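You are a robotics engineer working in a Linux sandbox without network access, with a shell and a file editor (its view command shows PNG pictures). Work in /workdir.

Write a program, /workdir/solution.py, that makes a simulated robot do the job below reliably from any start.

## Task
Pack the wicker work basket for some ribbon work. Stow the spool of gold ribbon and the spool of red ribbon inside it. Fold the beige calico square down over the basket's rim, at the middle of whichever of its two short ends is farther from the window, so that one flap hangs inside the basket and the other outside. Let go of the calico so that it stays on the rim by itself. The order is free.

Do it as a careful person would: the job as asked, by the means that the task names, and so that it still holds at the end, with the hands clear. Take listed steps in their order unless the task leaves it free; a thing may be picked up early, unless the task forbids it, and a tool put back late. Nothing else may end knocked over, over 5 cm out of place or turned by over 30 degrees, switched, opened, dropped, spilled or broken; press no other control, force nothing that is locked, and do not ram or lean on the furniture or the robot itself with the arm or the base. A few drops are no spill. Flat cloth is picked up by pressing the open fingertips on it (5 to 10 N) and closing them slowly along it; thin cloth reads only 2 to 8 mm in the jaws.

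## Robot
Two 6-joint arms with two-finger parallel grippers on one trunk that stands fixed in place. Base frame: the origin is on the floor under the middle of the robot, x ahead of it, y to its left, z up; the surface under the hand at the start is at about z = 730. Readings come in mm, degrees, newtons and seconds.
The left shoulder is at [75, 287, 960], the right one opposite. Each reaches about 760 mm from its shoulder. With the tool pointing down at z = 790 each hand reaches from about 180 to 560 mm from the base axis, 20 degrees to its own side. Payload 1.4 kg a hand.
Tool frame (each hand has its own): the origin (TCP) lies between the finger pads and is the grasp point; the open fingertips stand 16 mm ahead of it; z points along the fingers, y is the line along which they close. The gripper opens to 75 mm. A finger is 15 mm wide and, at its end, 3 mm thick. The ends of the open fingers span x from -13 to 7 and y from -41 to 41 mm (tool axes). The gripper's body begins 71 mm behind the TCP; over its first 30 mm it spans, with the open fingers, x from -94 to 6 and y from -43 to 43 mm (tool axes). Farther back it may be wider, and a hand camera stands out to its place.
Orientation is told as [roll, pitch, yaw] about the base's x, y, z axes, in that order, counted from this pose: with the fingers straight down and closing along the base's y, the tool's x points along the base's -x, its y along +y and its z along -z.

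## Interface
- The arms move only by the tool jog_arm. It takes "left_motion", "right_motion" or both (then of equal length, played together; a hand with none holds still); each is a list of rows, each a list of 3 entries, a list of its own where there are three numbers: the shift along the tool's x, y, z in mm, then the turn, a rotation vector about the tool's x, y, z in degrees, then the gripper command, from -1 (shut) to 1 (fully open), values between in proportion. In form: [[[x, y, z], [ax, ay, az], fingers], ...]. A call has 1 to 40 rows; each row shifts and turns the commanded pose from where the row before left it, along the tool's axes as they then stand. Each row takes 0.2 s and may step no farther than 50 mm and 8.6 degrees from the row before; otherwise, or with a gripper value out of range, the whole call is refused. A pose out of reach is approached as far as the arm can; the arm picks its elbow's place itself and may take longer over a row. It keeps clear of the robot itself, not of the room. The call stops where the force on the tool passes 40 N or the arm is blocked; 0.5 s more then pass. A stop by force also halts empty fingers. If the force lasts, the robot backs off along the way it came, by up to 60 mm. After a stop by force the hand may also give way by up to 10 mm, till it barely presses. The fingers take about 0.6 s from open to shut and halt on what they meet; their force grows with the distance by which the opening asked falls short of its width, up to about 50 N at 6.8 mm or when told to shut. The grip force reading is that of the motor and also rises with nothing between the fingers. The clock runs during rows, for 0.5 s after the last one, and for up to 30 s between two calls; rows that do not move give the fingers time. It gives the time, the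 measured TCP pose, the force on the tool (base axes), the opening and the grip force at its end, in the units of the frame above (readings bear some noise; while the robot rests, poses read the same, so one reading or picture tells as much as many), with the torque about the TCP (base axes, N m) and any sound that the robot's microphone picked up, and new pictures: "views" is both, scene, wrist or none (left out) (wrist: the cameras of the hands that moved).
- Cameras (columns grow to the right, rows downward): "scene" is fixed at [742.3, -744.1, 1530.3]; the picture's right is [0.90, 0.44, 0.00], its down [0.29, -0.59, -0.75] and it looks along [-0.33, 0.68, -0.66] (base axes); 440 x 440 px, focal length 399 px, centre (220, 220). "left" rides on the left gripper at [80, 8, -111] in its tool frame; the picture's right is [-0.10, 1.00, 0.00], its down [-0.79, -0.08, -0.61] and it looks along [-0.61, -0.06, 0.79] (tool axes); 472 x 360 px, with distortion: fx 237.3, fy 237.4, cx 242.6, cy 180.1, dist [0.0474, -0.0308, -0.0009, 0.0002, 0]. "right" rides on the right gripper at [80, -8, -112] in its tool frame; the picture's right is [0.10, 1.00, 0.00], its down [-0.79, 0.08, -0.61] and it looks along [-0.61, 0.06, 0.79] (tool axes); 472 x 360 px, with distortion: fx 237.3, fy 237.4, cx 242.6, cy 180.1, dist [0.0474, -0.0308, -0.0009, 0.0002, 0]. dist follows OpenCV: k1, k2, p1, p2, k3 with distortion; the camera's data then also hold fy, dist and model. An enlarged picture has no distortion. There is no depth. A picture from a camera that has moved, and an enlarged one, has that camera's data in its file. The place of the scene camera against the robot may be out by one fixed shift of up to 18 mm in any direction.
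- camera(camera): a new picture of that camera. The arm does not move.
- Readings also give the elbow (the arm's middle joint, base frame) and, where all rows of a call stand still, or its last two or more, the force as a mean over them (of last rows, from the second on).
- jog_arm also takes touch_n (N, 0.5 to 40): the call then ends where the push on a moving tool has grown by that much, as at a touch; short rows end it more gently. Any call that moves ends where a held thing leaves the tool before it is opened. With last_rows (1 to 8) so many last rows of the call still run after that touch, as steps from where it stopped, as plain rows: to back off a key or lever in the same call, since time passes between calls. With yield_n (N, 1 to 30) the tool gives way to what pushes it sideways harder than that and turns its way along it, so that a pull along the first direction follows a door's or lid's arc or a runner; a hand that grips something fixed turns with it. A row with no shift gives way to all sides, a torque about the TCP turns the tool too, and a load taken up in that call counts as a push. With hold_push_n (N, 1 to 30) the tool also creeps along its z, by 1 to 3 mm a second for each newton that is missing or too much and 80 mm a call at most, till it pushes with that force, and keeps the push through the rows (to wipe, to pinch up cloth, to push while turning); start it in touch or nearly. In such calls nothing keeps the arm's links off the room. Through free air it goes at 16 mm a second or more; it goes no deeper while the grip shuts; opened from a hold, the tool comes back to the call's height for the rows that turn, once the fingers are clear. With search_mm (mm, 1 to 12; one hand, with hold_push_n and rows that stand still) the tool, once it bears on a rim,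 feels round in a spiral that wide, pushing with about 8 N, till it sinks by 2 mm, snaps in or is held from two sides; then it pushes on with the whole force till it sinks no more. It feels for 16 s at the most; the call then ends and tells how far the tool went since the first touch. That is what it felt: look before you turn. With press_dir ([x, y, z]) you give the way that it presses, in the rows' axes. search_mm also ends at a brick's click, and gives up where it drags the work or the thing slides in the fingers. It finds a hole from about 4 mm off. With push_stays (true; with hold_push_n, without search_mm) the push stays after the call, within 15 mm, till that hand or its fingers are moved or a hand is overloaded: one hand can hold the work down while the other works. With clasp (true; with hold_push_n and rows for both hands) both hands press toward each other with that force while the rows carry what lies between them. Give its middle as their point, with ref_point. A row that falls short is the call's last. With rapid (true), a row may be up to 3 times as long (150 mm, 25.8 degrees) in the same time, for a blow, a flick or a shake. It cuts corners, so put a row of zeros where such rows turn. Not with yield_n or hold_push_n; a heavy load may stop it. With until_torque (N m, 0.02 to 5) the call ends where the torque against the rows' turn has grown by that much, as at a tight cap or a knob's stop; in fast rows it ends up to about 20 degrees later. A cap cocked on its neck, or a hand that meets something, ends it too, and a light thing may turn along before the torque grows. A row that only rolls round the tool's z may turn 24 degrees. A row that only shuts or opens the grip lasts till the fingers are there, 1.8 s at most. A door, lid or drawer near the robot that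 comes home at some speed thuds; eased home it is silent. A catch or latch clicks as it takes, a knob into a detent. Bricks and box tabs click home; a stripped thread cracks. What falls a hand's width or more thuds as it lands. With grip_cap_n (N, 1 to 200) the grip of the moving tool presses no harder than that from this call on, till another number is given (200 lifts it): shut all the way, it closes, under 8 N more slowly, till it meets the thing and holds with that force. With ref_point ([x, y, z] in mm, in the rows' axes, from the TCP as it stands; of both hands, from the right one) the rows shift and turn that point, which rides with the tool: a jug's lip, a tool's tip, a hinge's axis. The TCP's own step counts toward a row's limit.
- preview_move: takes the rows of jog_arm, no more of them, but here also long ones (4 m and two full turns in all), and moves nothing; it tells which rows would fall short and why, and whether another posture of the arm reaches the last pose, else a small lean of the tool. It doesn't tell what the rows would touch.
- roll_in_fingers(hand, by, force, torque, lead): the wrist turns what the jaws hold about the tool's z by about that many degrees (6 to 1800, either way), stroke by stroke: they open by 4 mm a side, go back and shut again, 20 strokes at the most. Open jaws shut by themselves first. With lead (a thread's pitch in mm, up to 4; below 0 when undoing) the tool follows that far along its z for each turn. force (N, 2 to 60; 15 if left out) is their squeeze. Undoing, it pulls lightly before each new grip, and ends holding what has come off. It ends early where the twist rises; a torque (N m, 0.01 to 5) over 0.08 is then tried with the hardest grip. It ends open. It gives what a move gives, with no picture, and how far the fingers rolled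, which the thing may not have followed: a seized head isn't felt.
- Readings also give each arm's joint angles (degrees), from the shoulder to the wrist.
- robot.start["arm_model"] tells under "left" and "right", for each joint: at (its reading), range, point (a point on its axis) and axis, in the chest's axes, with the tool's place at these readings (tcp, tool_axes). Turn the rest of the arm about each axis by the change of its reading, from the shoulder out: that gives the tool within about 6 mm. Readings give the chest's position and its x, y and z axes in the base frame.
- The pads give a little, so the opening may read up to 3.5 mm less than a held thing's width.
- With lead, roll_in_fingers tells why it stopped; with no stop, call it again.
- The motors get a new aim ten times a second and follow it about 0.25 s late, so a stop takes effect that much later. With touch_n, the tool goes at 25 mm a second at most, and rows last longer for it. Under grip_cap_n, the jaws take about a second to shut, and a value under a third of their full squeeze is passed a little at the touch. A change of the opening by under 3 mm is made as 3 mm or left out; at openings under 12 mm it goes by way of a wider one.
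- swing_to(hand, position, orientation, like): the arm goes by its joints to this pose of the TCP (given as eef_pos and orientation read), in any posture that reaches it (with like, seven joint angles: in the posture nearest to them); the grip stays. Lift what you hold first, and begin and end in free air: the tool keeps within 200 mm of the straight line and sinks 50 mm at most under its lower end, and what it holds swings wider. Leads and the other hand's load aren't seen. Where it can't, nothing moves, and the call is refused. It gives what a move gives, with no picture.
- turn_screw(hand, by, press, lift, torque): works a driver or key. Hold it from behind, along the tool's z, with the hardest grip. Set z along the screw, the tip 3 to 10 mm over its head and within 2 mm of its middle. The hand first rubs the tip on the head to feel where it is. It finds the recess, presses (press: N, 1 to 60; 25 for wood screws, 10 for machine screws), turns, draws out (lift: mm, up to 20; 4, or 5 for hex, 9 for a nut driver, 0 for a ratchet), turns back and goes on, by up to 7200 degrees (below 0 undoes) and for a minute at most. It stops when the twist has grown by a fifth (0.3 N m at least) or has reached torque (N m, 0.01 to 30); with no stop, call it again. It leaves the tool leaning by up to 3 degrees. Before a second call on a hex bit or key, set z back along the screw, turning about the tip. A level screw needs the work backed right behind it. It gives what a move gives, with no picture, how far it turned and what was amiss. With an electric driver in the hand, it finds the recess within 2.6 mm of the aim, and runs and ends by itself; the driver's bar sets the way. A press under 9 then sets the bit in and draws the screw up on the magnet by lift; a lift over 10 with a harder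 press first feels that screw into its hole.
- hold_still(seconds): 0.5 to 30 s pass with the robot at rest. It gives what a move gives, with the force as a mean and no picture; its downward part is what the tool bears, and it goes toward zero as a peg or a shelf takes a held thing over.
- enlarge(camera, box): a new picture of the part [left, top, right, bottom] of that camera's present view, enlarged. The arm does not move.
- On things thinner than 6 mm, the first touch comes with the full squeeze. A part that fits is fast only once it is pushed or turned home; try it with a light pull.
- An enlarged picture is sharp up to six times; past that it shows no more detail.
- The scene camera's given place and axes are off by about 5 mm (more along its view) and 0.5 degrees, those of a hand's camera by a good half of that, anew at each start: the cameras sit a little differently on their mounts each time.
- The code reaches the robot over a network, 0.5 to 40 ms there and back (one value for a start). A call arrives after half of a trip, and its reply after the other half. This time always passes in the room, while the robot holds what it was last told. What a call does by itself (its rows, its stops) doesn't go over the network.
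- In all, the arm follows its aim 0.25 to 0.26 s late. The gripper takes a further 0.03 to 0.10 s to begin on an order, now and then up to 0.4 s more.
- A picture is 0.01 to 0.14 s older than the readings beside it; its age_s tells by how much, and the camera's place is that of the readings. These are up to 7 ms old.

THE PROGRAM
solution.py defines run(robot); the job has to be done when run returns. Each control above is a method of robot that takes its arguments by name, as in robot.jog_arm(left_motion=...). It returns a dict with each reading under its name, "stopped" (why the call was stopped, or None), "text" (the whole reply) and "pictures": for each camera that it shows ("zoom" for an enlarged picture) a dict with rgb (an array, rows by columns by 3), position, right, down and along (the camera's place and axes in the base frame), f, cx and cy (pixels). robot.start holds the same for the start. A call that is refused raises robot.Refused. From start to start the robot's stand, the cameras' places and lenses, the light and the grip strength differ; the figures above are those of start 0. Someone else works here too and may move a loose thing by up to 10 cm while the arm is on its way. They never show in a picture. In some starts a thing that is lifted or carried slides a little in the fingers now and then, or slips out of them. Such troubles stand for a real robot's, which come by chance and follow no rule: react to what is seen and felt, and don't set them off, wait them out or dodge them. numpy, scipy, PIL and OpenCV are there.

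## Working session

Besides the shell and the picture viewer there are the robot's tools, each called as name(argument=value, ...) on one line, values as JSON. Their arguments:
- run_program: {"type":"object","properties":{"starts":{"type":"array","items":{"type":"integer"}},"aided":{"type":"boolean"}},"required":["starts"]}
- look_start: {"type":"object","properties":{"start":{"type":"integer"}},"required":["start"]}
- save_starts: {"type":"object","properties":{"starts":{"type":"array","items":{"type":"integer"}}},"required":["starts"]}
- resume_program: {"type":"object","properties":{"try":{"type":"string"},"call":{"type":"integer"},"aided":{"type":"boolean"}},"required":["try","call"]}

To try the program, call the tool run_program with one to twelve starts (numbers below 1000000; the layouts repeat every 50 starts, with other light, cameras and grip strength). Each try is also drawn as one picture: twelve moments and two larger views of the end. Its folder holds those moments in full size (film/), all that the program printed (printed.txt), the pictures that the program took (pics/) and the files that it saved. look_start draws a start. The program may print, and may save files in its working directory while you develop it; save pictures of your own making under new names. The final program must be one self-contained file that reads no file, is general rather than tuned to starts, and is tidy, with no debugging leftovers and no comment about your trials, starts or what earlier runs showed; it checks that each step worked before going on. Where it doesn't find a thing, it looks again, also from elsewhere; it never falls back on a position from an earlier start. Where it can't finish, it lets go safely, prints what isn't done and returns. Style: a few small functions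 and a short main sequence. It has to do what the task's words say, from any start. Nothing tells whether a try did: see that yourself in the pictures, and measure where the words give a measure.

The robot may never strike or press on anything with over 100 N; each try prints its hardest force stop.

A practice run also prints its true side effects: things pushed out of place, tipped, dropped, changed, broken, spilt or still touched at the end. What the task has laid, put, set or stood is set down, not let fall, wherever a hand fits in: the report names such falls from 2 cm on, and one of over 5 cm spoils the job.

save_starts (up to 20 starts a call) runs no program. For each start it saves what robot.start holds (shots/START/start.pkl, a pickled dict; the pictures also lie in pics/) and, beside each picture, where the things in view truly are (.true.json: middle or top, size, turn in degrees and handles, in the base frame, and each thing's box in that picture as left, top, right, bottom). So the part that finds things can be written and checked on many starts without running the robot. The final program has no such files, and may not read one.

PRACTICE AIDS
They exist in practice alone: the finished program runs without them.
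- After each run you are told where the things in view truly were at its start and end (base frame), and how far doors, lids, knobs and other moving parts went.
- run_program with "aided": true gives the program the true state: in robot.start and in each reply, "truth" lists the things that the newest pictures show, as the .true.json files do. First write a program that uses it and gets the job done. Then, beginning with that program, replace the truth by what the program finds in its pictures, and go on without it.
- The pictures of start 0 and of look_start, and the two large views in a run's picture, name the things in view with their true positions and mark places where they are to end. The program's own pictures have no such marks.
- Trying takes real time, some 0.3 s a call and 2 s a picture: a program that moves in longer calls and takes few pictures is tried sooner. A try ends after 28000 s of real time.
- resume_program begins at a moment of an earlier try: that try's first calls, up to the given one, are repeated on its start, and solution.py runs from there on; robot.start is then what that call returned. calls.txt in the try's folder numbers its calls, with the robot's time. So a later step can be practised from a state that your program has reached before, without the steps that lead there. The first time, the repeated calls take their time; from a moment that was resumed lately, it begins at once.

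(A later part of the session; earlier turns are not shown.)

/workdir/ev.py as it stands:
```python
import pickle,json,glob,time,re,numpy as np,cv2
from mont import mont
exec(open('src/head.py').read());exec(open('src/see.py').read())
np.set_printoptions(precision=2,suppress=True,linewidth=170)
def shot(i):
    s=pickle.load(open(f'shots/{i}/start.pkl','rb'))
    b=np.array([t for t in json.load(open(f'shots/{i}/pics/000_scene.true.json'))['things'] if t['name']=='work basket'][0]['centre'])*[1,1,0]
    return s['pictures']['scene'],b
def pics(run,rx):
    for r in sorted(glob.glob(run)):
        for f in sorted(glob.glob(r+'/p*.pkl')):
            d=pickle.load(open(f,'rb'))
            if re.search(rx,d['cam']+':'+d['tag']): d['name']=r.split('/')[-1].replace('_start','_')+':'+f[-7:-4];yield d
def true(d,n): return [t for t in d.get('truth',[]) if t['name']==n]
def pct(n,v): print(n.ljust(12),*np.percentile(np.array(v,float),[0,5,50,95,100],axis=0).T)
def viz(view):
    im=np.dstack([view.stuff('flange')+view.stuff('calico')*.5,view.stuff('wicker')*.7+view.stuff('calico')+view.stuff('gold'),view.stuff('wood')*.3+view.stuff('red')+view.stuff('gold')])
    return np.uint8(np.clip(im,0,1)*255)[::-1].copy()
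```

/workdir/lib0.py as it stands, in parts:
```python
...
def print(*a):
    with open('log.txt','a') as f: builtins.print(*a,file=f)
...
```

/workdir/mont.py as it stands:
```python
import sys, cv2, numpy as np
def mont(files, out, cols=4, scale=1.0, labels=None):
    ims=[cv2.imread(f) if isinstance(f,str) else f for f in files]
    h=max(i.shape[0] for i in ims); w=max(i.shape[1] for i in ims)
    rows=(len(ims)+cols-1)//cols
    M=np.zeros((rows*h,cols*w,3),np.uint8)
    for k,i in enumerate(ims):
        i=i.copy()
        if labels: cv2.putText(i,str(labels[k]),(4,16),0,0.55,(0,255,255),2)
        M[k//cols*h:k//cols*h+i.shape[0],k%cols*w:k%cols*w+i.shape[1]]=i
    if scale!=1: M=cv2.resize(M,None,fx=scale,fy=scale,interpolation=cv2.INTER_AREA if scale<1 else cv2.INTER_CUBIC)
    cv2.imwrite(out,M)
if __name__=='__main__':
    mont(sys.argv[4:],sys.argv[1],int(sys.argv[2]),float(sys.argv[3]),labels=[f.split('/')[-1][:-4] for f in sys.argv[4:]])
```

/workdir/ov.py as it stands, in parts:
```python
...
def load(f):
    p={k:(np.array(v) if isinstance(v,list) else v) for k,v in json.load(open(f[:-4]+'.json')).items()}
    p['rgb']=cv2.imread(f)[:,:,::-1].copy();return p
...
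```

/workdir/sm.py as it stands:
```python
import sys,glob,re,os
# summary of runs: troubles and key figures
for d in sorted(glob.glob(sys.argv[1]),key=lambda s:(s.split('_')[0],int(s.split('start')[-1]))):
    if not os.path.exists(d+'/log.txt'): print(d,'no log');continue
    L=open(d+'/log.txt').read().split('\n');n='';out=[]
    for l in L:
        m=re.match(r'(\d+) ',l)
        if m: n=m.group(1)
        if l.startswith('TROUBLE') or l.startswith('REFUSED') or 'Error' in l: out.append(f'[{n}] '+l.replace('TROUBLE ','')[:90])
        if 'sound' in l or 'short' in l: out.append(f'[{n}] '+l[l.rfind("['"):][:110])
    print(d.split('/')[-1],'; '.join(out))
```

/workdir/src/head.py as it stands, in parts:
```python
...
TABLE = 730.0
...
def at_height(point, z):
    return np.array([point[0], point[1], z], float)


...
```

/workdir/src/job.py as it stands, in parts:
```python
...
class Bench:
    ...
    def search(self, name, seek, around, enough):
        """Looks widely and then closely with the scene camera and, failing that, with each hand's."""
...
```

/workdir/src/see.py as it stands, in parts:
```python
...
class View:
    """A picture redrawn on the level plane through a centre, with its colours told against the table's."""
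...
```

run_program(starts=[1,2,3,4,5,7,11,12], aided=true)

```text
start 1: the program ran to its end; ended at 236 s after 168 calls; force stops 0; side effects: none; picture: runs/016_start1/film.png
truly, at the start (base frame, mm): ribbon spool middle [556.0, -143.0, 765.0], turned 32.0 degrees; work basket middle [655.0, 110.0, 775.0], turned 0.0 degrees; ribbon spool middle [590.0, -35.0, 765.0], turned -90.0 degrees; calico square middle [360.0, 151.0, 731.0], its own corners [[254.0, 251.0, 731.0], [256.0, 57.0, 732.0], [453.0, 58.0, 733.0], [451.0, 251.0, 732.0]], 100% lying open; woven pouch middle [343.0, -397.0, 747.0]; dotted lining middle [315.0, -528.0, 733.0], its own corners [[217.0, -462.0, 733.0], [318.0, -640.0, 734.0], [403.0, -571.0, 736.0], [323.0, -439.0, 746.0]], 100% lying open; gold strap end middle [320.0, -288.0, 732.0]; gold strap middle [434.0, -302.0, 760.0]; woven pouch middle [415.0, -276.0, 748.0]; flowered ribbon end middle [501.0, -468.0, 734.0]; flowered ribbon middle [564.0, -483.0, 734.0]; leather tag middle [555.0, 294.0, 731.0], turned -82.0 degrees; leather tag middle [607.0, 290.0, 731.0], turned -91.0 degrees; gold ribbon middle [477.0, -158.0, 731.0]; crochet hook middle [510.0, -116.0, 732.0], turned -90.0 degrees
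truly, at the end (base frame, mm): ribbon spool middle [705.0, 97.0, 774.0], turned 64.0 degrees; work basket middle [649.0, 127.0, 775.0], turned 5.0 degrees; ribbon spool middle [599.0, 149.0, 773.0], turned -79.0 degrees; calico square middle [512.0, 117.0, 782.0], its own corners [[500.0, 118.0, 745.0], [494.0, 52.0, 730.0], [549.0, 40.0, 742.0], [517.0, 124.0, 761.0]], 22% lying open; dotted lining middle [315.0, -528.0, 733.0], its own corners [[217.0, -462.0, 733.0], [318.0, -640.0, 734.0], [403.0, -571.0, 736.0], [323.0, -439.0, 746.0]], 100% lying open; pressing board middle [375.0, 540.0, 741.0], turned -90.0 degrees; woven pouch middle [343.0, -397.0, 747.0]; gold strap end middle [320.0, -288.0, 732.0]; flowered ribbon end middle [501.0, -468.0, 734.0]; gold strap middle [434.0, -302.0, 760.0]; woven pouch middle [415.0, -276.0, 747.0]
truly, parts that move: eyelet press lever turns from 0 (shut) to 40 (open) degrees: -0 at the start, -0 to -0 on the way, -0 at the end
done: calico on the rim
done: gold spool in the basket
done: red spool in the basket
done: basket back in its place

start 2: the program ran to its end; ended at 235 s after 165 calls; force stops 0; side effects: none; picture: runs/016_start2/film.png
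truly, at the start (base frame, mm): ribbon spool middle [556.0, -193.0, 765.0], turned 32.0 degrees; work basket middle [655.0, 60.0, 775.0], turned 0.0 degrees; ribbon spool middle [590.0, -85.0, 765.0], turned -90.0 degrees; calico square middle [360.0, 101.0, 731.0], its own corners [[254.0, 201.0, 731.0], [256.0, 7.0, 732.0], [453.0, 8.0, 733.0], [451.0, 201.0, 732.0]], 100% lying open; woven pouch middle [343.0, -447.0, 747.0]; dotted lining middle [315.0, -578.0, 733.0], its own corners [[217.0, -512.0, 733.0], [318.0, -690.0, 734.0], [403.0, -621.0, 736.0], [323.0, -489.0, 746.0]], 100% lying open; gold strap end middle [320.0, -338.0, 732.0]; gold strap middle [434.0, -352.0, 760.0]; woven pouch middle [415.0, -326.0, 748.0]; flowered ribbon end middle [501.0, -518.0, 734.0]; flowered ribbon middle [564.0, -533.0, 734.0]; leather tag middle [555.0, 244.0, 731.0], turned -82.0 degrees; gold ribbon middle [477.0, -208.0, 731.0]; crochet hook middle [510.0, -166.0, 732.0], turned -90.0 degrees
truly, at the end (base frame, mm): ribbon spool middle [622.0, 93.0, 774.0], turned 82.0 degrees; work basket middle [647.0, 49.0, 775.0], turned -4.0 degrees; ribbon spool middle [647.0, 19.0, 773.0], turned -40.0 degrees; calico square middle [514.0, 46.0, 784.0], its own corners [[490.0, 60.0, 731.0], [479.0, 1.0, 773.0], [557.0, 16.0, 739.0], [530.0, 129.0, 747.0]], 22% lying open; dotted lining middle [315.0, -578.0, 733.0], its own corners [[217.0, -512.0, 733.0], [318.0, -690.0, 734.0], [403.0, -621.0, 736.0], [323.0, -489.0, 746.0]], 100% lying open; woven pouch middle [343.0, -447.0, 747.0]; pressing board middle [375.0, 490.0, 741.0], turned -90.0 degrees; gold strap end middle [320.0, -338.0, 732.0]; sponge middle [-110.0, 690.0, 816.0]; gold strap middle [434.0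, -352.0, 760.0]; iron heat dial middle [400.0, 840.0, 817.0], turned to 0.0 degrees (shut 0.0, open 270.0); woven pouch middle [415.0, -326.0, 747.0]; flowered ribbon end middle [501.0, -518.0, 734.0]; iron middle [385.0, 840.0, 814.0], turned 0.0 degrees; heatproof iron rest middle [385.0, 840.0, 734.0], turned -90.0 degrees
truly, parts that move: iron heat dial turns from 0 (shut) to 270 (open) degrees: 0 at the start, 0 to 0 on the way, 0 at the end; eyelet press lever turns from 0 (shut) to 40 (open) degrees: -0 at the start, -0 to -0 on the way, -0 at the end
done: calico on the rim
done: gold spool in the basket
done: red spool in the basket
done: basket back in its place

start 3: the program ran to its end; ended at 575 s after 399 calls; force stops 0; side effects: basket was pushed out of place; picture: runs/016_start3/film.png
truly, at the start (base frame, mm): ribbon spool middle [506.0, -93.0, 765.0], turned 32.0 degrees; work basket middle [605.0, 160.0, 775.0], turned 0.0 degrees; ribbon spool middle [540.0, 15.0, 765.0], turned -90.0 degrees; calico square middle [310.0, 201.0, 731.0], its own corners [[204.0, 301.0, 731.0], [206.0, 107.0, 732.0], [403.0, 108.0, 733.0], [401.0, 301.0, 732.0]], 100% lying open; woven pouch middle [293.0, -347.0, 747.0]; dotted lining middle [265.0, -478.0, 733.0], its own corners [[167.0, -412.0, 733.0], [268.0, -590.0, 734.0], [353.0, -521.0, 736.0], [273.0, -389.0, 746.0]], 100% lying open; gold strap middle [384.0, -252.0, 760.0]; flowered ribbon end middle [451.0, -418.0, 734.0]; gold strap end middle [270.0, -238.0, 732.0]; woven pouch middle [365.0, -226.0, 748.0]; flowered ribbon middle [514.0, -433.0, 734.0]; leather tag middle [505.0, 344.0, 731.0], turned -82.0 degrees; binder clip arm middle [534.0, -584.0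, 741.0], turned to -0.0 degrees (shut 0.0, open 34.0); crochet hook middle [460.0, -66.0, 732.0], turned -90.0 degrees; binder clip middle [537.0, -584.0, 735.0], turned -98.0 degrees; gold ribbon middle [427.0, -108.0, 731.0]
truly, at the end (base frame, mm): ribbon spool middle [380.0, 152.0, 773.0], turned 53.0 degrees; work basket middle [357.0, 201.0, 775.0], turned -15.0 degrees; ribbon spool middle [316.0, 230.0, 773.0], turned -96.0 degrees; calico square middle [261.0, 238.0, 756.0], its own corners [[239.0, 285.0, 783.0], [209.0, 179.0, 811.0], [231.0, 209.0, 739.0], [286.0, 281.0, 740.0]], 29% lying open; dotted lining middle [265.0, -478.0, 733.0], its own corners [[167.0, -412.0, 733.0], [268.0, -590.0, 734.0], [353.0, -521.0, 736.0], [273.0, -389.0, 746.0]], 100% lying open; pressing board middle [325.0, 590.0, 741.0], turned -90.0 degrees; woven pouch middle [293.0, -347.0, 747.0]; flowered ribbon end middle [451.0, -417.0, 734.0]; gold strap end middle [270.0, -238.0, 732.0]; gold strap middle [384.0, -252.0, 760.0]; binder clip arm middle [534.0, -584.0, 741.0], turned to -0.0 degrees (shut 0.0, open 34.0); flowered ribbon middle [514.0, -433.0, 734.0]; binder clip middle [537.0, -584.0, 735.0], turned -98.0 degrees; leather tag middle [505.0, 344.0, 731.0], turned -82.0 degrees; woven pouch middle [365.0, -226.0, 747.0]; unfinished pouch middle [507.0, -740.0, 742.0]
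truly, parts that move: binder clip arm turns from 0 (shut) to 34 (open) degrees: -0 at the start, -0 to -0 on the way, -0 at the end; eyelet press lever turns from 0 (shut) to 40 (open) degrees: -0 at the start, -0 to -0 on the way, -0 at the end; eyelet press ram slides from 0 (shut) to 22 (open) mm: -0 at the start, -0 to -0 on the way, -0 at the end
NOT DONE: calico on the rim: the calico does not hang on the rim
done: gold spool in the basket
done: red spool in the basket
NOT DONE: basket back in its place: the jaws did not take the rim

start 4: the program ran to its end; ended at 207 s after 138 calls; force stops 0; side effects: none; picture: runs/016_start4/film.png
truly, at the start (base frame, mm): ribbon spool middle [606.0, -143.0, 765.0], turned 32.0 degrees; work basket middle [705.0, 110.0, 775.0], turned 0.0 degrees; ribbon spool middle [640.0, -35.0, 765.0], turned -90.0 degrees; calico square middle [410.0, 151.0, 731.0], its own corners [[304.0, 251.0, 731.0], [306.0, 57.0, 732.0], [503.0, 58.0, 733.0], [501.0, 251.0, 732.0]], 100% lying open; woven pouch middle [393.0, -397.0, 747.0]; dotted lining middle [365.0, -528.0, 733.0], its own corners [[267.0, -462.0, 733.0], [368.0, -640.0, 734.0], [453.0, -571.0, 736.0], [373.0, -439.0, 746.0]], 100% lying open; gold strap end middle [370.0, -288.0, 732.0]; gold strap middle [484.0, -302.0, 760.0]; woven pouch middle [465.0, -276.0, 748.0]; flowered ribbon end middle [551.0, -468.0, 734.0]; flowered ribbon middle [614.0, -483.0, 734.0]; leather tag middle [605.0, 294.0, 731.0], turned -82.0 degrees
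truly, at the end (base frame, mm): ribbon spool middle [696.0, 146.0, 774.0], turned 65.0 degrees; work basket middle [703.0, 110.0, 775.0], turned -1.0 degrees; ribbon spool middle [764.0, 91.0, 773.0], turned -67.0 degrees; calico square middle [569.0, 114.0, 780.0], its own corners [[550.0, 115.0, 745.0], [547.0, 50.0, 732.0], [607.0, 33.0, 739.0], [605.0, 123.0, 740.0]], 27% lying open; dotted lining middle [365.0, -528.0, 733.0], its own corners [[267.0, -462.0, 733.0], [368.0, -640.0, 734.0], [453.0, -571.0, 736.0], [373.0, -439.0, 746.0]], 100% lying open; pressing board middle [425.0, 540.0, 741.0], turned -90.0 degrees; woven pouch middle [393.0, -397.0, 747.0]; sponge middle [-60.0, 740.0, 816.0]; gold strap end middle [370.0, -288.0, 732.0]
done: calico on the rim
done: gold spool in the basket
done: red spool in the basket
done: basket back in its place

start 5: the program ran to its end; ended at 351 s after 237 calls; force stops 0; side effects: none; picture: runs/016_start5/film.png
truly, at the start (base frame, mm): ribbon spool middle [556.0, -93.0, 765.0], turned 32.0 degrees; work basket middle [655.0, 160.0, 775.0], turned 0.0 degrees; ribbon spool middle [590.0, 15.0, 765.0], turned -90.0 degrees; calico square middle [360.0, 201.0, 731.0], its own corners [[254.0, 301.0, 731.0], [256.0, 107.0, 732.0], [453.0, 108.0, 733.0], [451.0, 301.0, 732.0]], 100% lying open; woven pouch middle [343.0, -347.0, 747.0]; dotted lining middle [315.0, -478.0, 733.0], its own corners [[217.0, -412.0, 733.0], [318.0, -590.0, 734.0], [403.0, -521.0, 736.0], [323.0, -389.0, 746.0]], 100% lying open; gold strap end middle [320.0, -238.0, 732.0]; gold strap middle [434.0, -252.0, 760.0]; flowered ribbon end middle [501.0, -418.0, 734.0]; woven pouch middle [415.0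, -226.0, 748.0]; leather tag middle [555.0, 344.0, 731.0], turned -82.0 degrees; flowered ribbon middle [564.0, -433.0, 734.0]; leather tag middle [607.0, 340.0, 731.0], turned -91.0 degrees; leather tag middle [649.0, 336.0, 731.0], turned -100.0 degrees; crochet hook middle [510.0, -66.0, 732.0], turned -90.0 degrees
truly, at the end (base frame, mm): ribbon spool middle [777.0, 124.0, 774.0], turned 57.0 degrees; work basket middle [685.0, 160.0, 775.0], turned 1.0 degrees; ribbon spool middle [635.0, 190.0, 773.0], turned -56.0 degrees; calico square middle [545.0, 164.0, 779.0], its own corners [[508.0, 256.0, 731.0], [519.0, 80.0, 732.0], [585.0, 79.0, 748.0], [600.0, 239.0, 762.0]], 26% lying open; dotted lining middle [315.0, -478.0, 733.0], its own corners [[217.0, -412.0, 733.0], [318.0, -590.0, 734.0], [403.0, -521.0, 736.0], [323.0, -389.0, 746.0]], 100% lying open; pressing board middle [375.0, 590.0, 741.0], turned -90.0 degrees; woven pouch middle [343.0, -347.0, 747.0]; flowered ribbon end middle [501.0, -418.0, 734.0]; gold strap end middle [320.0, -238.0, 732.0]; sponge middle [-110.0, 790.0, 816.0]
done: calico on the rim
done: gold spool in the basket
done: red spool in the basket
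done: basket back in its place

start 7: the program ran to its end; ended at 234 s after 165 calls; force stops 0; side effects: none; picture: runs/016_start7/film.png
truly, at the start (base frame, mm): ribbon spool middle [556.0, -143.0, 765.0], turned 32.0 degrees; work basket middle [655.0, 110.0, 775.0], turned 0.0 degrees; ribbon spool middle [590.0, -35.0, 765.0], turned -90.0 degrees; calico square middle [360.0, 151.0, 731.0], its own corners [[254.0, 251.0, 731.0], [256.0, 57.0, 732.0], [453.0, 58.0, 733.0], [451.0, 251.0, 732.0]], 100% lying open; woven pouch middle [343.0, -397.0, 747.0]; dotted lining middle [315.0, -528.0, 733.0], its own corners [[217.0, -462.0, 733.0], [318.0, -640.0, 734.0], [403.0, -571.0, 736.0], [323.0, -439.0, 746.0]], 100% lying open; gold strap end middle [320.0, -288.0, 732.0]; gold strap middle [434.0, -302.0, 760.0]; woven pouch middle [415.0, -276.0, 748.0]; flowered ribbon end middle [501.0, -468.0, 734.0]; flowered ribbon middle [564.0, -483.0, 734.0]; leather tag middle [607.0, 290.0, 731.0], turned -91.0 degrees; crochet hook middle [510.0, -116.0, 732.0], turned -90.0 degrees; gold ribbon middle [477.0, -158.0, 731.0]
truly, at the end (base frame, mm): ribbon spool middle [713.0, 55.0, 774.0], turned 25.0 degrees; work basket middle [661.0, 100.0, 775.0], turned -1.0 degrees; ribbon spool middle [608.0, 106.0, 773.0], turned -68.0 degrees; calico square middle [520.0, 110.0, 779.0], its own corners [[502.0, 127.0, 731.0], [494.0, 35.0, 731.0], [543.0, 30.0, 740.0], [537.0, 156.0, 738.0]], 24% lying open; dotted lining middle [315.0, -528.0, 733.0], its own corners [[217.0, -462.0, 733.0], [318.0, -640.0, 734.0], [403.0, -571.0, 736.0], [323.0, -439.0, 746.0]], 100% lying open; pressing board middle [375.0, 540.0, 741.0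], turned -90.0 degrees; woven pouch middle [343.0, -397.0, 747.0]; gold strap end middle [320.0, -288.0, 732.0]; sponge middle [-110.0, 740.0, 816.0]; gold strap middle [434.0, -302.0, 760.0]; woven pouch middle [415.0, -276.0, 747.0]
truly, parts that move: iron heat dial turns from 0 (shut) to 270 (open) degrees: 0 at the start, 0 to 0 on the way, 0 at the end; eyelet press lever turns from 0 (shut) to 40 (open) degrees: -0 at the start, -0 to -0 on the way, -0 at the end
done: calico on the rim
done: gold spool in the basket
done: red spool in the basket
done: basket back in its place

start 11: the program ran to its end; ended at 230 s after 177 calls; force stops 0; side effects: none; picture: runs/016_start11/film.png
truly, at the start (base frame, mm): ribbon spool middle [556.0, -93.0, 765.0], turned 32.0 degrees; work basket middle [655.0, 160.0, 775.0], turned 0.0 degrees; ribbon spool middle [590.0, 15.0, 765.0], turned -90.0 degrees; calico square middle [360.0, 201.0, 731.0], its own corners [[254.0, 301.0, 731.0], [256.0, 107.0, 732.0], [453.0, 108.0, 733.0], [451.0, 301.0, 732.0]], 100% lying open; dotted lining middle [315.0, -478.0, 733.0], its own corners [[217.0, -412.0, 733.0], [318.0, -590.0, 734.0], [403.0, -521.0, 736.0], [323.0, -389.0, 746.0]], 100% lying open; woven pouch middle [343.0, -347.0, 747.0]; gold strap end middle [320.0, -238.0, 732.0]; gold strap middle [434.0, -252.0, 760.0]; flowered ribbon end middle [501.0, -418.0, 734.0]; woven pouch middle [415.0, -226.0, 748.0]; flowered ribbon middle [564.0, -433.0, 734.0]; leather tag middle [555.0, 344.0, 731.0], turned -82.0 degrees; binder clip arm middle [584.0, -584.0, 741.0], turned to -0.0 degrees (shut 0.0, open 34.0); binder clip middle [587.0, -584.0, 735.0], turned -98.0 degrees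; crochet hook middle [510.0, -66.0, 732.0], turned -90.0 degrees; gold ribbon middle [477.0, -108.0, 731.0]
truly, at the end (base frame, mm): ribbon spool middle [714.0, 127.0, 774.0], turned 49.0 degrees; work basket middle [658.0, 156.0, 775.0], turned -5.0 degrees; ribbon spool middle [602.0, -2.0, 765.0], turned -102.0 degrees; calico square middle [538.0, 172.0, 783.0], its own corners [[515.0, 197.0, 788.0], [498.0, 96.0, 770.0], [551.0, 106.0, 743.0], [597.0, 228.0, 738.0]], 37% lying open; dotted lining middle [315.0, -478.0, 733.0], its own corners [[217.0, -412.0, 733.0], [318.0, -590.0, 734.0], [403.0, -521.0, 736.0], [323.0, -389.0, 746.0]], 100% lying open; pressing board middle [375.0, 590.0, 741.0], turned -90.0 degrees; woven pouch middle [343.0, -347.0, 747.0]; flowered ribbon end middle [501.0, -418.0, 734.0]; sponge middle [-110.0, 790.0, 816.0]; gold strap end middle [320.0, -238.0, 732.0]
truly, parts that move: binder clip arm turns from 0 (shut) to 34 (open) degrees: -0 at the start, -0 to -0 on the way, -0 at the end
done: calico on the rim
done: gold spool in the basket
NOT DONE: red spool in the basket: no hand gets at the red spool
done: basket back in its place

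start 12: the program ran to its end; ended at 251 s after 181 calls; force stops 0; side effects: none; picture: runs/016_start12/film.png
truly, at the start (base frame, mm): ribbon spool middle [606.0, -193.0, 765.0], turned 32.0 degrees; work basket middle [705.0, 60.0, 775.0], turned 0.0 degrees; ribbon spool middle [640.0, -85.0, 765.0], turned -90.0 degrees; calico square middle [410.0, 101.0, 731.0], its own corners [[304.0, 201.0, 731.0], [306.0, 7.0, 732.0], [503.0, 8.0, 733.0], [501.0, 201.0, 732.0]], 100% lying open; woven pouch middle [393.0, -447.0, 747.0]; dotted lining middle [365.0, -578.0, 733.0], its own corners [[267.0, -512.0, 733.0], [368.0, -690.0, 734.0], [453.0, -621.0, 736.0], [373.0, -489.0, 746.0]], 100% lying open; gold strap end middle [370.0, -338.0, 732.0]; gold strap middle [484.0, -352.0, 760.0]; woven pouch middle [465.0, -326.0, 748.0]; flowered ribbon end middle [551.0, -517.0, 734.0]
truly, at the end (base frame, mm): ribbon spool middle [714.0, 94.0, 774.0], turned 64.0 degrees; work basket middle [712.0, 56.0, 775.0], turned -1.0 degrees; ribbon spool middle [640.0, -85.0, 765.0], turned -90.0 degrees; calico square middle [584.0, 57.0, 780.0], its own corners [[548.0, 108.0, 755.0], [555.0, 6.0, 748.0], [639.0, -19.0, 741.0], [582.0, 76.0, 751.0]], 33% lying open; dotted lining middle [365.0, -578.0, 733.0], its own corners [[267.0, -512.0, 733.0], [368.0, -690.0, 734.0], [453.0, -621.0, 736.0], [373.0, -489.0, 746.0]], 100% lying open; woven pouch middle [393.0, -447.0, 747.0]; pressing board middle [425.0, 490.0, 741.0], turned -90.0 degrees; gold strap end middle [371.0, -338.0, 732.0]; gold strap middle [484.0, -352.0, 760.0]; woven pouch middle [465.0, -326.0, 747.0]
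truly, parts that move: iron heat dial turns from 0 (shut) to 270 (open) degrees: 0 at the start, 0 to 0 on the way, 0 at the end
done: calico on the rim
done: gold spool in the basket
NOT DONE: red spool in the basket: no hand gets at the red spool
done: basket back in its place
```

```bash
cd /workdir && python3 sm.py 'runs/016_*'; cat > ends.py <<'E'
import sys,glob,pickle,cv2,re,numpy as np
from mont import mont
# last calico_hangs picture and last basket zoom of each run
ims=[];L=[]
for run in sorted(glob.glob(sys.argv[1]),key=lambda s:int(s.split('start')[-1])):
    last={}
    for f in sorted(glob.glob(run+'/p*.pkl')):
        d=pickle.load(open(f,'rb'))
        if 'calico_hangs' in d['tag'] and d['cam']!='scene': last['h']=d
        if 'find_basket' in d['tag'] and d['cam']=='scene': last['s']=d
    for k in 'sh':
        if k in last:
            im=last[k]['pic']['rgb'][:,:,::-1];h,w=im.shape[:2]
            if k=='h': im=im[int(h*.08):int(h*.68),int(w*.22):int(w*.8)][::-1,::-1]
            else: im=im[int(h*.08):int(h*.92),int(w*.08):int(w*.92)]
            im=np.uint8(255*np.clip(im/np.percentile(im,99.5),0,1)**.8)
            ims.append(cv2.resize(im,(320,240),interpolation=cv2.INTER_AREA));L.append(run.split('start')[-1])
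mont(ims,'view/a.png',int(sys.argv[2]) if len(sys.argv)>2 else 4,float(sys.argv[3]) if len(sys.argv)>3 else 1,L)
E
python3 ends.py 'runs/016_*'
```

```text
016_start1 [34] the pinch took no cloth
016_start2 [34] the pinch took no cloth
016_start3 [48] the calico does not hang on the rim; [64] the pinch took no cloth; [83] the pinch took no cloth; [102] the pinch took no cloth; [121] the pinch took no cloth; [139] the pinch took no cloth; [156] ]; [169] ]; [170] ]; [171] ]; [172] ]; [216] no spool stands where it was seen; [256] ]; [257] ]; [258] ]; [259] ]; [260] the jaws did not take the rim; [269] ]; [270] ]; [271] ]; [272] ]; [273] the jaws did not take the rim; [282] ]; [283] ]; [284] ]; [285] ]; [286] the jaws did not take the rim; [295] ]; [296] ]; [297] ]; [298] ]; [299] the jaws did not take the rim; [305] ]; [312] ]; [313] ]; [314] ]; [315] ]; [317] ]; [318] ]; [319] ]; [321] ]; [323] ]; [332] ]; [334] the calico does not hang on the rim; [337] ]; [343] ]; [344] ]; [345] ]; [346] ]; [347] ]; [349] ]; [350] ]; [351] ]; [353] ]; [355] ]; [365] ]; [367] the calico does not hang on the rim; [370] ]; [377] ]; [378] ]; [379] ]; [380] ]; [382] ]; [383] ]; [384] ]; [386] ]; [388] ]; [397] ]; [399] the calico does not hang on the rim
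016_start4 
016_start5 [34] the pinch took no cloth; [53] the pinch took no cloth; [72] the pinch took no cloth; [90] the pinch took no cloth
016_start7 [34] the pinch took no cloth
016_start11 [34] the pinch took no cloth; [53] the pinch took no cloth; [134] no hand gets at the red spool; [138] no hand gets at the red spool; [142] no hand gets at the red spool; [146] no hand gets at the red spool; [150] no hand gets at the red spool; [154] no hand gets at the red spool
016_start12 [38] the pinch took no cloth; [57] the pinch took no cloth; [138] no hand gets at the red spool; [142] no hand gets at the red spool; [146] no hand gets at the red spool; [150] no hand gets at the red spool; [154] no hand gets at the red spool; [158] no hand gets at the red spool
```

View /workdir/view/a.png

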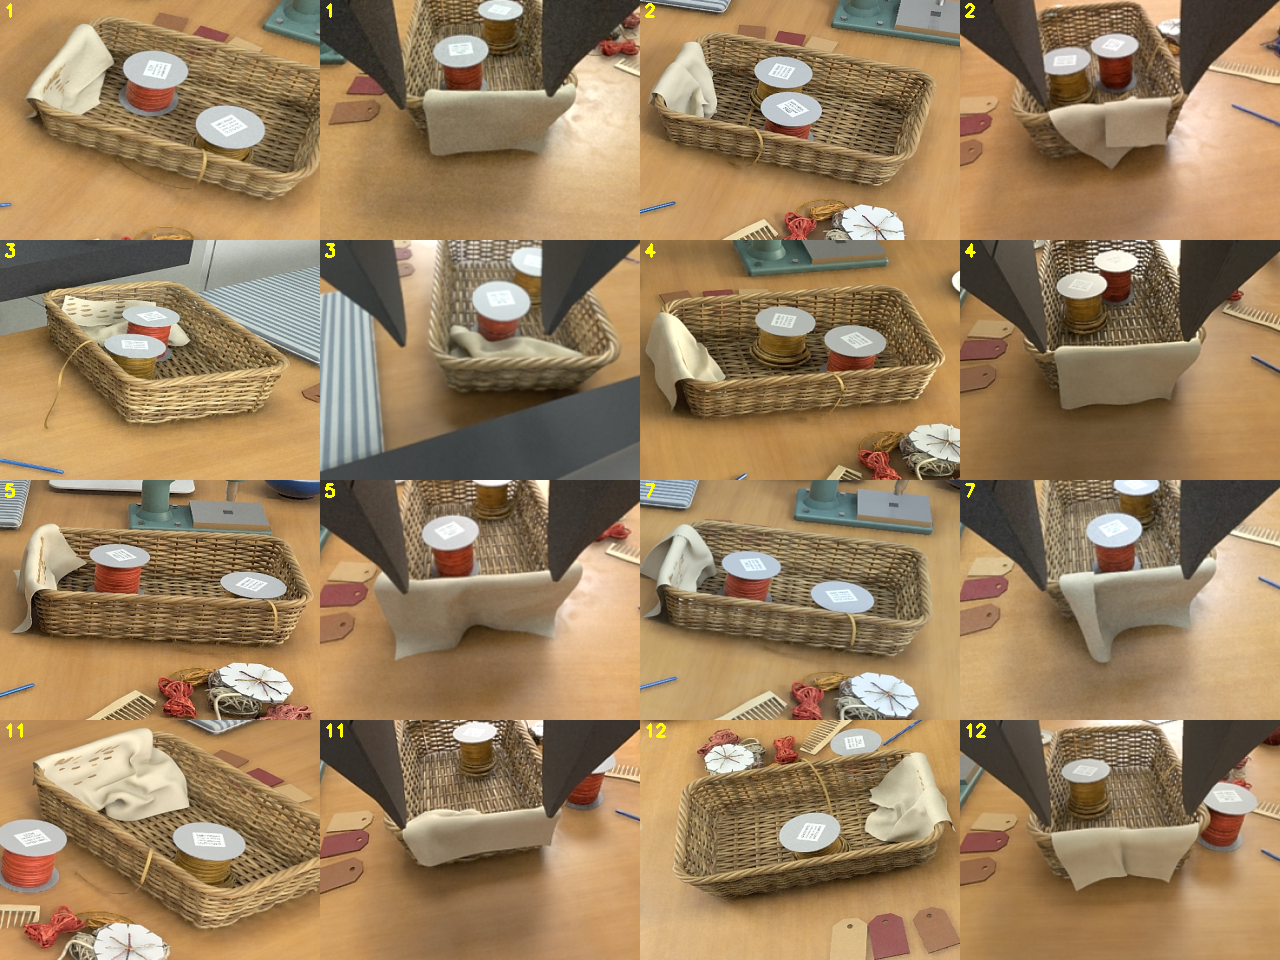

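```bash
cd /workdir && for s in 1 2 3 4 5 7 11 12; do echo S$s; grep -E "pinch_calico.* l t |pinch_point" runs/016_start$s/log.txt | grep -v travel | sed -E 's/<pinch_calico.*attempt//; s/<hang_calico.* l t/ t/; s/ q \[.*//' | grep -vE "^[0-9]+ move<arrive" | head -15| cut -c1-150; done
```

```text
S1
      = pinch_point [] [427.5, 156.4, 730.0]
31 move l t 36.6 n 3 [427.3, 156.2, 750.5] [7.0, 0.2, -89.7] F [-0.1, 0.6, 3.9] w 50.2 0.0
32 fingers l t 38.5 n 7 [427.4, 156.5, 749.5] [7.0, 0.4, -89.7] F [-5.1, 3.2, 9.8] w 50.2 0.1
33 pinch_calico t 42.4 n 17 [437.9, 156.3, 745.5] [0.7, 0.8, -89.8] F [1.5, -0.3, 11.7] w 0.0 5.9
34 move l t 43.7 n 4 [427.7, 160.1, 764.3] [-1.7, 1.1, -89.8] F [1.3, -0.9, -2.3] w 0.0 6.3
      = pinch_point [] [429.9, 156.7, 730.0]
50 move l t 65.2 n 3 [429.4, 157.7, 750.9] [7.1, 0.1, -89.7] F [1.7, -1.5, 2.1] w 49.8 0.1
51 fingers l t 67.1 n 7 [429.5, 158.0, 749.5] [7.0, 0.2, -89.6] F [-4.5, 2.0, 9.5] w 49.8 0.4
52 pinch_calico t 71.0 n 17 [437.5, 157.6, 745.7] [0.3, 1.1, -90.0] F [1.3, -2.1, 12.0] w 1.5 34.5
53 move l t 72.3 n 4 [428.0, 161.2, 764.2] [-1.8, 1.4, -90.0] F [1.5, -2.0, -2.7] w 1.5 34.9
S2
      = pinch_point [] [424.6, 104.4, 730.0]
31 move l t 37.0 n 3 [424.1, 106.0, 751.0] [6.9, 0.4, -89.6] F [0.0, -1.1, 2.8] w 50.1 0.0
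32 fingers l t 38.9 n 7 [425.7, 106.0, 746.7] [7.1, 0.6, -89.6] F [-5.4, 2.9, 8.1] w 50.1 0.1
33 pinch_calico t 42.8 n 17 [430.8, 105.0, 743.4] [-0.4, 1.3, -90.2] F [0.6, 0.0, 10.7] w 0.0 3.5
34 move l t 44.2 n 4 [426.0, 107.2, 762.0] [-1.4, 1.3, -90.1] F [2.7, -2.5, -1.4] w 0.0 2.0
      = pinch_point [] [438.7, 102.4, 730.0]
50 move l t 66.9 n 3 [438.5, 103.4, 751.4] [7.1, 0.0, -90.0] F [-1.8, 0.6, 2.4] w 50.1 0.0
51 fingers l t 68.8 n 7 [440.8, 103.6, 746.8] [7.3, 0.2, -89.9] F [-4.9, 1.6, 7.8] w 50.1 0.1
52 pinch_calico t 72.7 n 17 [447.3, 103.1, 743.3] [0.1, 0.6, -90.0] F [1.1, -2.5, 12.0] w 1.7 33.3
53 move l t 74.0 n 4 [440.8, 107.0, 760.1] [-1.4, 0.9, -89.9] F [4.9, -2.7, -1.9] w 1.7 33.0
S3
      = pinch_point [] [325.6, 209.8, 730.0]
30 move l t 35.4 n 3 [322.9, 211.6, 750.1] [6.5, 0.6, -91.3] F [-1.7, -0.5, 5.2] w 49.9 0.6
31 fingers l t 37.4 n 7 [322.7, 211.6, 749.1] [6.4, 0.6, -91.3] F [-4.1, 0.3, 11.4] w 49.9 0.3
32 pinch_calico t 41.3 n 17 [332.9, 211.5, 746.1] [0.0, 1.0, -90.7] F [1.1, -0.7, 13.2] w 1.6 54.7
33 move l t 42.6 n 4 [319.9, 216.4, 776.1] [-2.3, 1.1, -90.7] F [0.7, -0.6, -2.8] w 1.6 54.9
      = pinch_point [] [404.3, 226.8, 730.0]
61 move l t 82.5 n 3 [404.8, 226.7, 750.5] [7.1, 0.0, -91.3] F [-0.5, 0.8, 2.0] w 49.9 0.0
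62 fingers l t 84.5 n 7 [405.0, 226.9, 749.0] [6.9, 0.1, -91.2] F [-2.9, 1.4, 10.3] w 49.9 0.5
63 pinch_calico t 88.4 n 17 [419.7, 223.6, 745.8] [1.7, 0.1, -91.1] F [2.9, -1.3, 12.8] w 0.0 42.6
64 move l t 89.7 n 4 [401.8, 229.1, 768.4] [-2.1, 0.9, -91.1] F [-0.1, -0.1, -2.8] w 0.0 42.2
      = pinch_point [] [423.2, 224.2, 730.0]
80 move l t 111.7 n 3 [423.3, 223.4, 750.8] [7.0, 0.1, -93.3] F [-2.1, 0.1, 1.9] w 49.9 0.1
81 fingers l t 113.7 n 7 [424.0, 223.9, 749.2] [6.9, 0.1, -93.2] F [-5.7, 0.6, 8.6] w 49.9 0.9
82 pinch_calico t 117.6 n 17 [441.3, 220.1, 745.8] [1.9, -0.1, -93.2] F [2.5, -1.2, 12.3] w 0.0 42.7
83 move l t 119.0 n 4 [421.5, 226.8, 766.7] [-2.5, 0.8, -93.2] F [-0.4, 0.1, -1.4] w 0.0 42.4
S4
      = pinch_point [] [478.8, 153.4, 730.0]
31 move l t 37.9 n 3 [480.7, 153.9, 752.3] [7.3, 0.0, -90.0] F [0.0, 0.1, 3.8] w 49.9 0.1
32 fingers l t 39.8 n 7 [481.8, 154.0, 750.5] [7.4, 0.2, -90.0] F [-4.7, 1.7, 8.7] w 50.2 0.2
33 pinch_calico t 43.8 n 17 [491.5, 153.4, 746.7] [1.1, 0.8, -89.7] F [2.8, -1.2, 11.0] w 1.8 22.3
34 move l t 45.1 n 4 [480.6, 157.8, 760.3] [-1.3, 0.9, -89.7] F [9.5, -4.4, -2.9] w 1.8 22.3
S5
      = pinch_point [] [438.4, 201.3, 730.0]
31 move l t 36.7 n 3 [437.5, 201.6, 749.8] [6.9, 0.2, -90.2] F [-3.3, 3.2, 3.5] w 49.9 0.1
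32 fingers l t 38.6 n 7 [437.9, 202.1, 748.6] [6.7, 0.3, -90.1] F [-3.6, 0.4, 9.6] w 50.1 0.1
33 pinch_calico t 42.6 n 17 [448.7, 202.1, 744.4] [0.6, 1.2, -90.1] F [1.6, -1.0, 11.6] w 0.0 5.1
34 move l t 43.9 n 4 [438.7, 204.1, 764.4] [-1.6, 1.0, -90.1] F [5.4, -3.5, -2.7] w 0.0 5.2
      = pinch_point [] [443.8, 202.4, 730.0]
50 move l t 65.0 n 3 [443.7, 201.8, 749.9] [7.0, 0.0, -89.5] F [-0.8, 0.3, 1.5] w 49.9 0.1
51 fingers l t 66.9 n 7 [444.0, 202.4, 748.6] [7.1, 0.4, -89.5] F [-4.1, 1.4, 10.1] w 49.9 0.1
52 pinch_calico t 70.8 n 17 [455.0, 202.2, 744.1] [0.7, 1.2, -89.9] F [1.3, -1.3, 11.5] w 0.0 39.9
53 move l t 72.2 n 4 [442.6, 204.6, 761.8] [-2.0, 1.1, -89.9] F [2.0, -0.4, -1.4] w 0.0 39.6
      = pinch_point [] [450.4, 201.9, 730.0]
69 move l t 93.4 n 3 [449.8, 203.0, 751.8] [7.0, 0.1, -89.9] F [-0.6, -0.2, 2.1] w 49.9 0.0
70 fingers l t 95.3 n 7 [450.0, 203.3, 748.8] [6.8, 0.2, -89.8] F [-4.4, 0.7, 9.4] w 50.1 0.5
71 pinch_calico t 99.3 n 17 [461.8, 203.9, 744.5] [0.8, 1.1, -90.0] F [2.0, -1.7, 11.9] w 0.0 39.2
72 move l t 100.6 n 4 [450.6, 205.8, 761.1] [-1.7, 1.1, -90.0] F [3.3, -1.9, -2.6] w 0.0 38.7
S7
      = pinch_point [] [433.1, 157.9, 730.0]
31 move l t 36.8 n 3 [432.5, 158.7, 750.7] [7.0, 0.1, -90.2] F [0.5, -0.3, 1.6] w 50.0 0.1
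32 fingers l t 38.7 n 7 [433.0, 159.3, 749.0] [6.9, 0.2, -90.1] F [-4.0, 1.4, 9.5] w 50.0 0.8
33 pinch_calico t 42.6 n 17 [444.7, 158.6, 745.0] [0.7, 0.7, -89.9] F [2.7, -1.5, 11.0] w 0.0 13.3
34 move l t 44.0 n 4 [435.9, 161.0, 762.9] [-1.2, 0.8, -89.9] F [6.6, -3.3, -2.7] w 0.0 12.8
      = pinch_point [] [437.1, 159.5, 730.0]
50 move l t 65.5 n 3 [437.8, 159.3, 752.6] [7.1, -0.1, -90.1] F [-0.2, -0.2, 2.5] w 50.0 0.0
51 fingers l t 67.4 n 7 [438.8, 159.6, 749.1] [7.0, 0.0, -90.1] F [-4.9, 1.3, 8.1] w 50.0 0.9
52 pinch_calico t 71.3 n 17 [450.2, 159.9, 745.2] [1.1, 0.6, -89.8] F [-0.3, -1.4, 13.1] w 1.6 51.5
53 move l t 72.6 n 4 [439.9, 162.8, 762.4] [-1.1, 1.2, -89.9] F [-0.5, 0.0, -0.8] w 1.6 51.8
S11
      = pinch_point [] [395.0, 202.2, 730.0]
31 move l t 36.2 n 3 [395.1, 202.2, 751.2] [7.0, 0.2, -90.1] F [0.1, 0.2, 2.0] w 50.0 0.1
32 fingers l t 38.1 n 7 [395.1, 202.5, 747.3] [6.9, 0.5, -90.1] F [-4.5, 1.9, 8.9] w 50.0 0.1
33 pinch_calico t 42.0 n 17 [405.9, 202.4, 743.8] [0.8, 1.1, -90.2] F [0.3, -1.5, 11.8] w 0.0 10.6
34 move l t 43.4 n 4 [393.9, 205.0, 767.5] [-1.7, 0.9, -90.2] F [3.4, -1.4, -1.5] w 0.0 10.8
      = pinch_point [] [395.0, 202.1, 730.0]
50 move l t 64.5 n 3 [395.3, 202.2, 750.8] [7.2, 0.3, -90.2] F [0.9, 0.1, 1.2] w 49.6 0.1
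51 fingers l t 66.4 n 7 [396.1, 203.1, 747.7] [7.2, 0.4, -90.1] F [-5.0, 1.3, 11.0] w 49.6 0.0
52 pinch_calico t 70.3 n 17 [407.7, 202.6, 743.7] [1.0, 1.5, -90.4] F [1.2, -0.2, 10.7] w 0.0 1.2
53 move l t 71.6 n 4 [394.7, 204.9, 768.1] [-1.6, 1.1, -90.3] F [0.4, -0.5, -2.6] w 0.0 0.1
      = pinch_point [] [395.5, 202.2, 730.0]
68 move l t 91.8 n 3 [394.1, 202.5, 749.8] [6.7, 0.3, -89.8] F [-1.2, 0.4, 2.0] w 50.0 0.0
69 fingers l t 93.7 n 7 [395.3, 203.0, 747.1] [6.7, 0.5, -89.8] F [-4.3, 1.3, 10.0] w 50.0 0.1
70 pinch_calico t 98.2 n 17 [403.4, 203.7, 743.9] [0.1, 1.7, -90.3] F [0.9, -0.5, 11.7] w 1.6 51.2
71 move l t 99.5 n 4 [393.4, 205.6, 768.3] [-1.8, 1.4, -90.3] F [2.2, -1.3, -2.9] w 1.6 50.9
S12
      = pinch_point [] [486.9, 96.7, 730.0]
35 move l t 45.9 n 3 [486.8, 97.3, 751.6] [8.2, 0.0, -91.4] F [0.9, -1.4, 2.1] w 49.9 0.1
36 fingers l t 47.8 n 7 [488.3, 97.6, 750.7] [8.3, 0.2, -91.4] F [-4.2, 3.3, 8.8] w 50.2 0.1
37 pinch_calico t 51.8 n 17 [498.0, 96.9, 746.2] [1.8, 0.9, -91.6] F [1.7, -2.6, 10.2] w 0.0 12.3
38 move l t 53.1 n 4 [483.7, 103.2, 750.5] [-1.6, 2.0, -91.6] F [-0.5, 0.5, -1.6] w 0.0 12.0
      = pinch_point [] [480.9, 97.8, 730.0]
54 move l t 76.3 n 3 [481.3, 97.0, 751.8] [6.8, 0.1, -91.1] F [-0.9, 0.5, 2.1] w 49.9 0.1
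55 fingers l t 78.2 n 7 [482.2, 97.8, 749.8] [6.7, 0.2, -91.0] F [-6.3, 3.4, 7.8] w 49.9 0.6
56 pinch_calico t 82.2 n 17 [490.1, 96.7, 746.4] [0.7, 1.0, -91.3] F [2.9, -2.5, 11.6] w 0.0 13.3
57 move l t 83.5 n 4 [477.5, 103.0, 752.7] [-2.3, 1.9, -91.3] F [2.0, -1.2, -1.6] w 0.0 13.3
      = pinch_point [] [505.9, 99.7, 730.0]
73 move l t 106.6 n 3 [507.6, 100.5, 753.7] [12.2, 0.2, -91.1] F [-0.7, 0.7, 2.5] w 49.6 0.1
74 fingers l t 108.5 n 7 [511.6, 100.2, 752.7] [12.9, 0.6, -91.0] F [-5.9, 2.7, 8.6] w 49.6 0.1
75 pinch_calico t 112.5 n 17 [513.3, 100.1, 746.4] [4.5, 1.4, -91.1] F [1.2, -1.6, 11.3] w 1.7 40.6
76 move l t 113.8 n 4 [507.1, 101.9, 754.5] [3.3, 1.5, -91.2] F [2.8, -2.3, -1.9] w 1.7 40.4
```

```bash
cd /workdir && grep -n "def pinch" -A42 src/aided2.py | head -90
```

```text
15:def pinch(robot,L,yaw,cfg):
16-    t=truth(robot,'calico square')[0];c=np.array(t['own_corners']);far=c[np.argsort(c[:,0])[2:]].mean(0)
17-    op=cfg['op'];L.opening=op
18-    p=at_height(far-heading(yaw)*(op/2+6),TABLE+18)
19-    P=lambda z:(p+z*UP,attitude(yaw,7,-90))
20-    L.move(L.pose(p+120*UP,yaw,-90),step=45);L.picture()
21-    L.arrive(P(20),within=5);L.move(P(2),step=8);L.fingers(op,6,hold_push_n=8);x=L.pos[0];r0=L.state['left_orientation'][0]
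22-    ops=np.linspace(op,0,17)[1:];tl=np.diff(np.interp(np.r_[op,ops],[0,16,op],[-1,-8,7]))
23-    ax=L.axes.T@heading(yaw-90)
24-    L.opening=0;L.play([(np.zeros(3),d*ax,o) for d,o in zip(tl,ops)]+[(np.zeros(3),np.zeros(3),0)],hold_push_n=8)
25-    d=truth(robot,'calico square')[0];c=np.array(d['own_corners']);near=c[np.argsort(c[:,0])[:2]].mean(0)
26-    w=L.width;L.picture();dx=L.pos[0]-x;r1=L.state['left_orientation'][0];free=L.pos[0]-near[0]
27-    L.shift(50*UP)
28-    log('   PINCH',w,L.width,'drift',round(dx,1),'roll',r0,r1,'cloth moved',np.array(d['centre'])-t['centre'],d['top_z'],'free',round(free))
29-    if L.width>.8: return True
30-    L.fingers(op);L.arrive(L.pose(p+100*UP,yaw,-90));return False
31-def drape(robot,L,cfg):
32-    b,yaw=find_basket(robot);u=heading(yaw);rim=b-RIM_LINE*u
33-    def tip(a,z):
34-        q=rim+a*u+z*UP;_,A=L.pose(q+10*UP,yaw,-90,10);return L.pose(q-16*A[:,2],yaw,-90,10)
35-    r=cfg['rad'];h=cfg['high'];end=min(130,150-L.least_tilt(rim+r*u,yaw,-90))
36-    L.move(tip(-90,40),tip(-45,h-10),tip(0,h),tip(30,h),step=15)
37-    L.arrive(tip(r*.6,r*.8),step=10,within=5)
38-    L.arrive(*[tip(r*np.sin(a),r*np.cos(a)) for a in np.radians(np.linspace(60,end,4))],step=10,within=5);cloth_report(robot)
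39-    L.fingers(20);L.move(tip(r,15),tip(r-10,80),step=12);L.opening=JAWS;L.park();scene_zoom(robot,rim,150);cloth_report(robot)
40-    L.move((rim+[-170,0,110],attitude(0,30)),step=45);L.picture()
41-def slide(robot,L,goal,goal_yaw):
42-    for i in range(3):
43-        b,yaw=find_basket(robot);p=at_height(b-(RIM_LINE+6)*heading(yaw),RIM-11)
44-        L.opening=64;L.arrive(L.pose(p+70*UP,yaw,-90),step=35,within=6);L.picture()
45-        b2,_=find_basket(robot)
46-        if apart(b,b2)<8: break
47-    g=goal(b);q=at_height(g-(RIM_LINE+6)*heading(goal_yaw),RIM-11)
48-    t=max(L.least_tilt(p,yaw,-90),L.least_tilt(q,goal_yaw,-90))
49-    L.arrive(L.pose(p,yaw,-90,t),step=10);L.fingers(0,grip_cap_n=20)
50-    log('   RIM',L.width,t)
51-    L.arrive(L.pose(p+6*UP,yaw,-90,t),L.pose(q+6*UP,goal_yaw,-90,t),L.pose(q,goal_yaw,-90,t),step=9)
52-    L.fingers(64);L.move((L.pos-70*L.axes[:,2],L.axes),step=15);L.park();cloth_report(robot);return b,yaw
53-SPOTS=[(15,-28),(-52,28)]
54-def spot(b,yaw,i): return at_height(b+SPOTS[i][0]*heading(yaw)+SPOTS[i][1]*heading(yaw+90),FLOOR+SPOOL_HEIGHT)
55-def stow(robot,R,i,cfg):
56-    def where():
57-        S=[t for t in truth(robot,'ribbon spool') if t['centre'][2]<770];return at_height(min(S,key=lambda t:t['centre'][1])['centre'],TABLE+SPOOL_HEIGHT)
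```

```bash
cd /workdir && cat > ev5.py <<'E'
exec(open('ev.py').read())
import sys
ims=[];L=[]
for r in sorted(glob.glob(sys.argv[1]),key=lambda s:int(s.split('start')[-1])):
    k=0
    for d in pics(r,'scene:scene<search<pinch_calico'):
        k+=1
        if k!=2: continue
        t=true(d,'calico square')[0];c=np.array(t['own_corners'])
        log=open(r+'/log.txt').read()
        pp=re.search(r'calico_in.*\n.*calico_in \[\] (.*)\n.*pinch_point \[\] (.*)',log);bb=re.findall(r'basket_in \[\] (.*)',log)[1]
        print(d['name'],'true',t['centre'],'edge',c[2:].mean(0),'est',pp.group(1),pp.group(2),'| basket',true(d,'work basket')[0]['centre'] if true(d,'work basket') else '',bb)
        v=View(d['pic'],at_height(t['centre'],TABLE),200)
        ims+= [cv2.resize(d['pic']['rgb'][:,:,::-1],(200,200)),viz(v)[:200,:200]];L+=[d['name'],'']
mont(ims,'view/a.png',6,1,L)
E
python3 ev5.py 'runs/016_*'
```

```text
Traceback (most recent call last):
  File "/workdir/ev5.py", line 12, in <module>
    print(d['name'],'true',t['centre'],'edge',c[2:].mean(0),'est',pp.group(1),pp.group(2),'| basket',true(d,'work basket')[0]['centre'] if true(d,'work basket') else '',bb)
                                                                  ^^^^^^^^
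AttributeError: 'NoneType' object has no attribute 'group'
```

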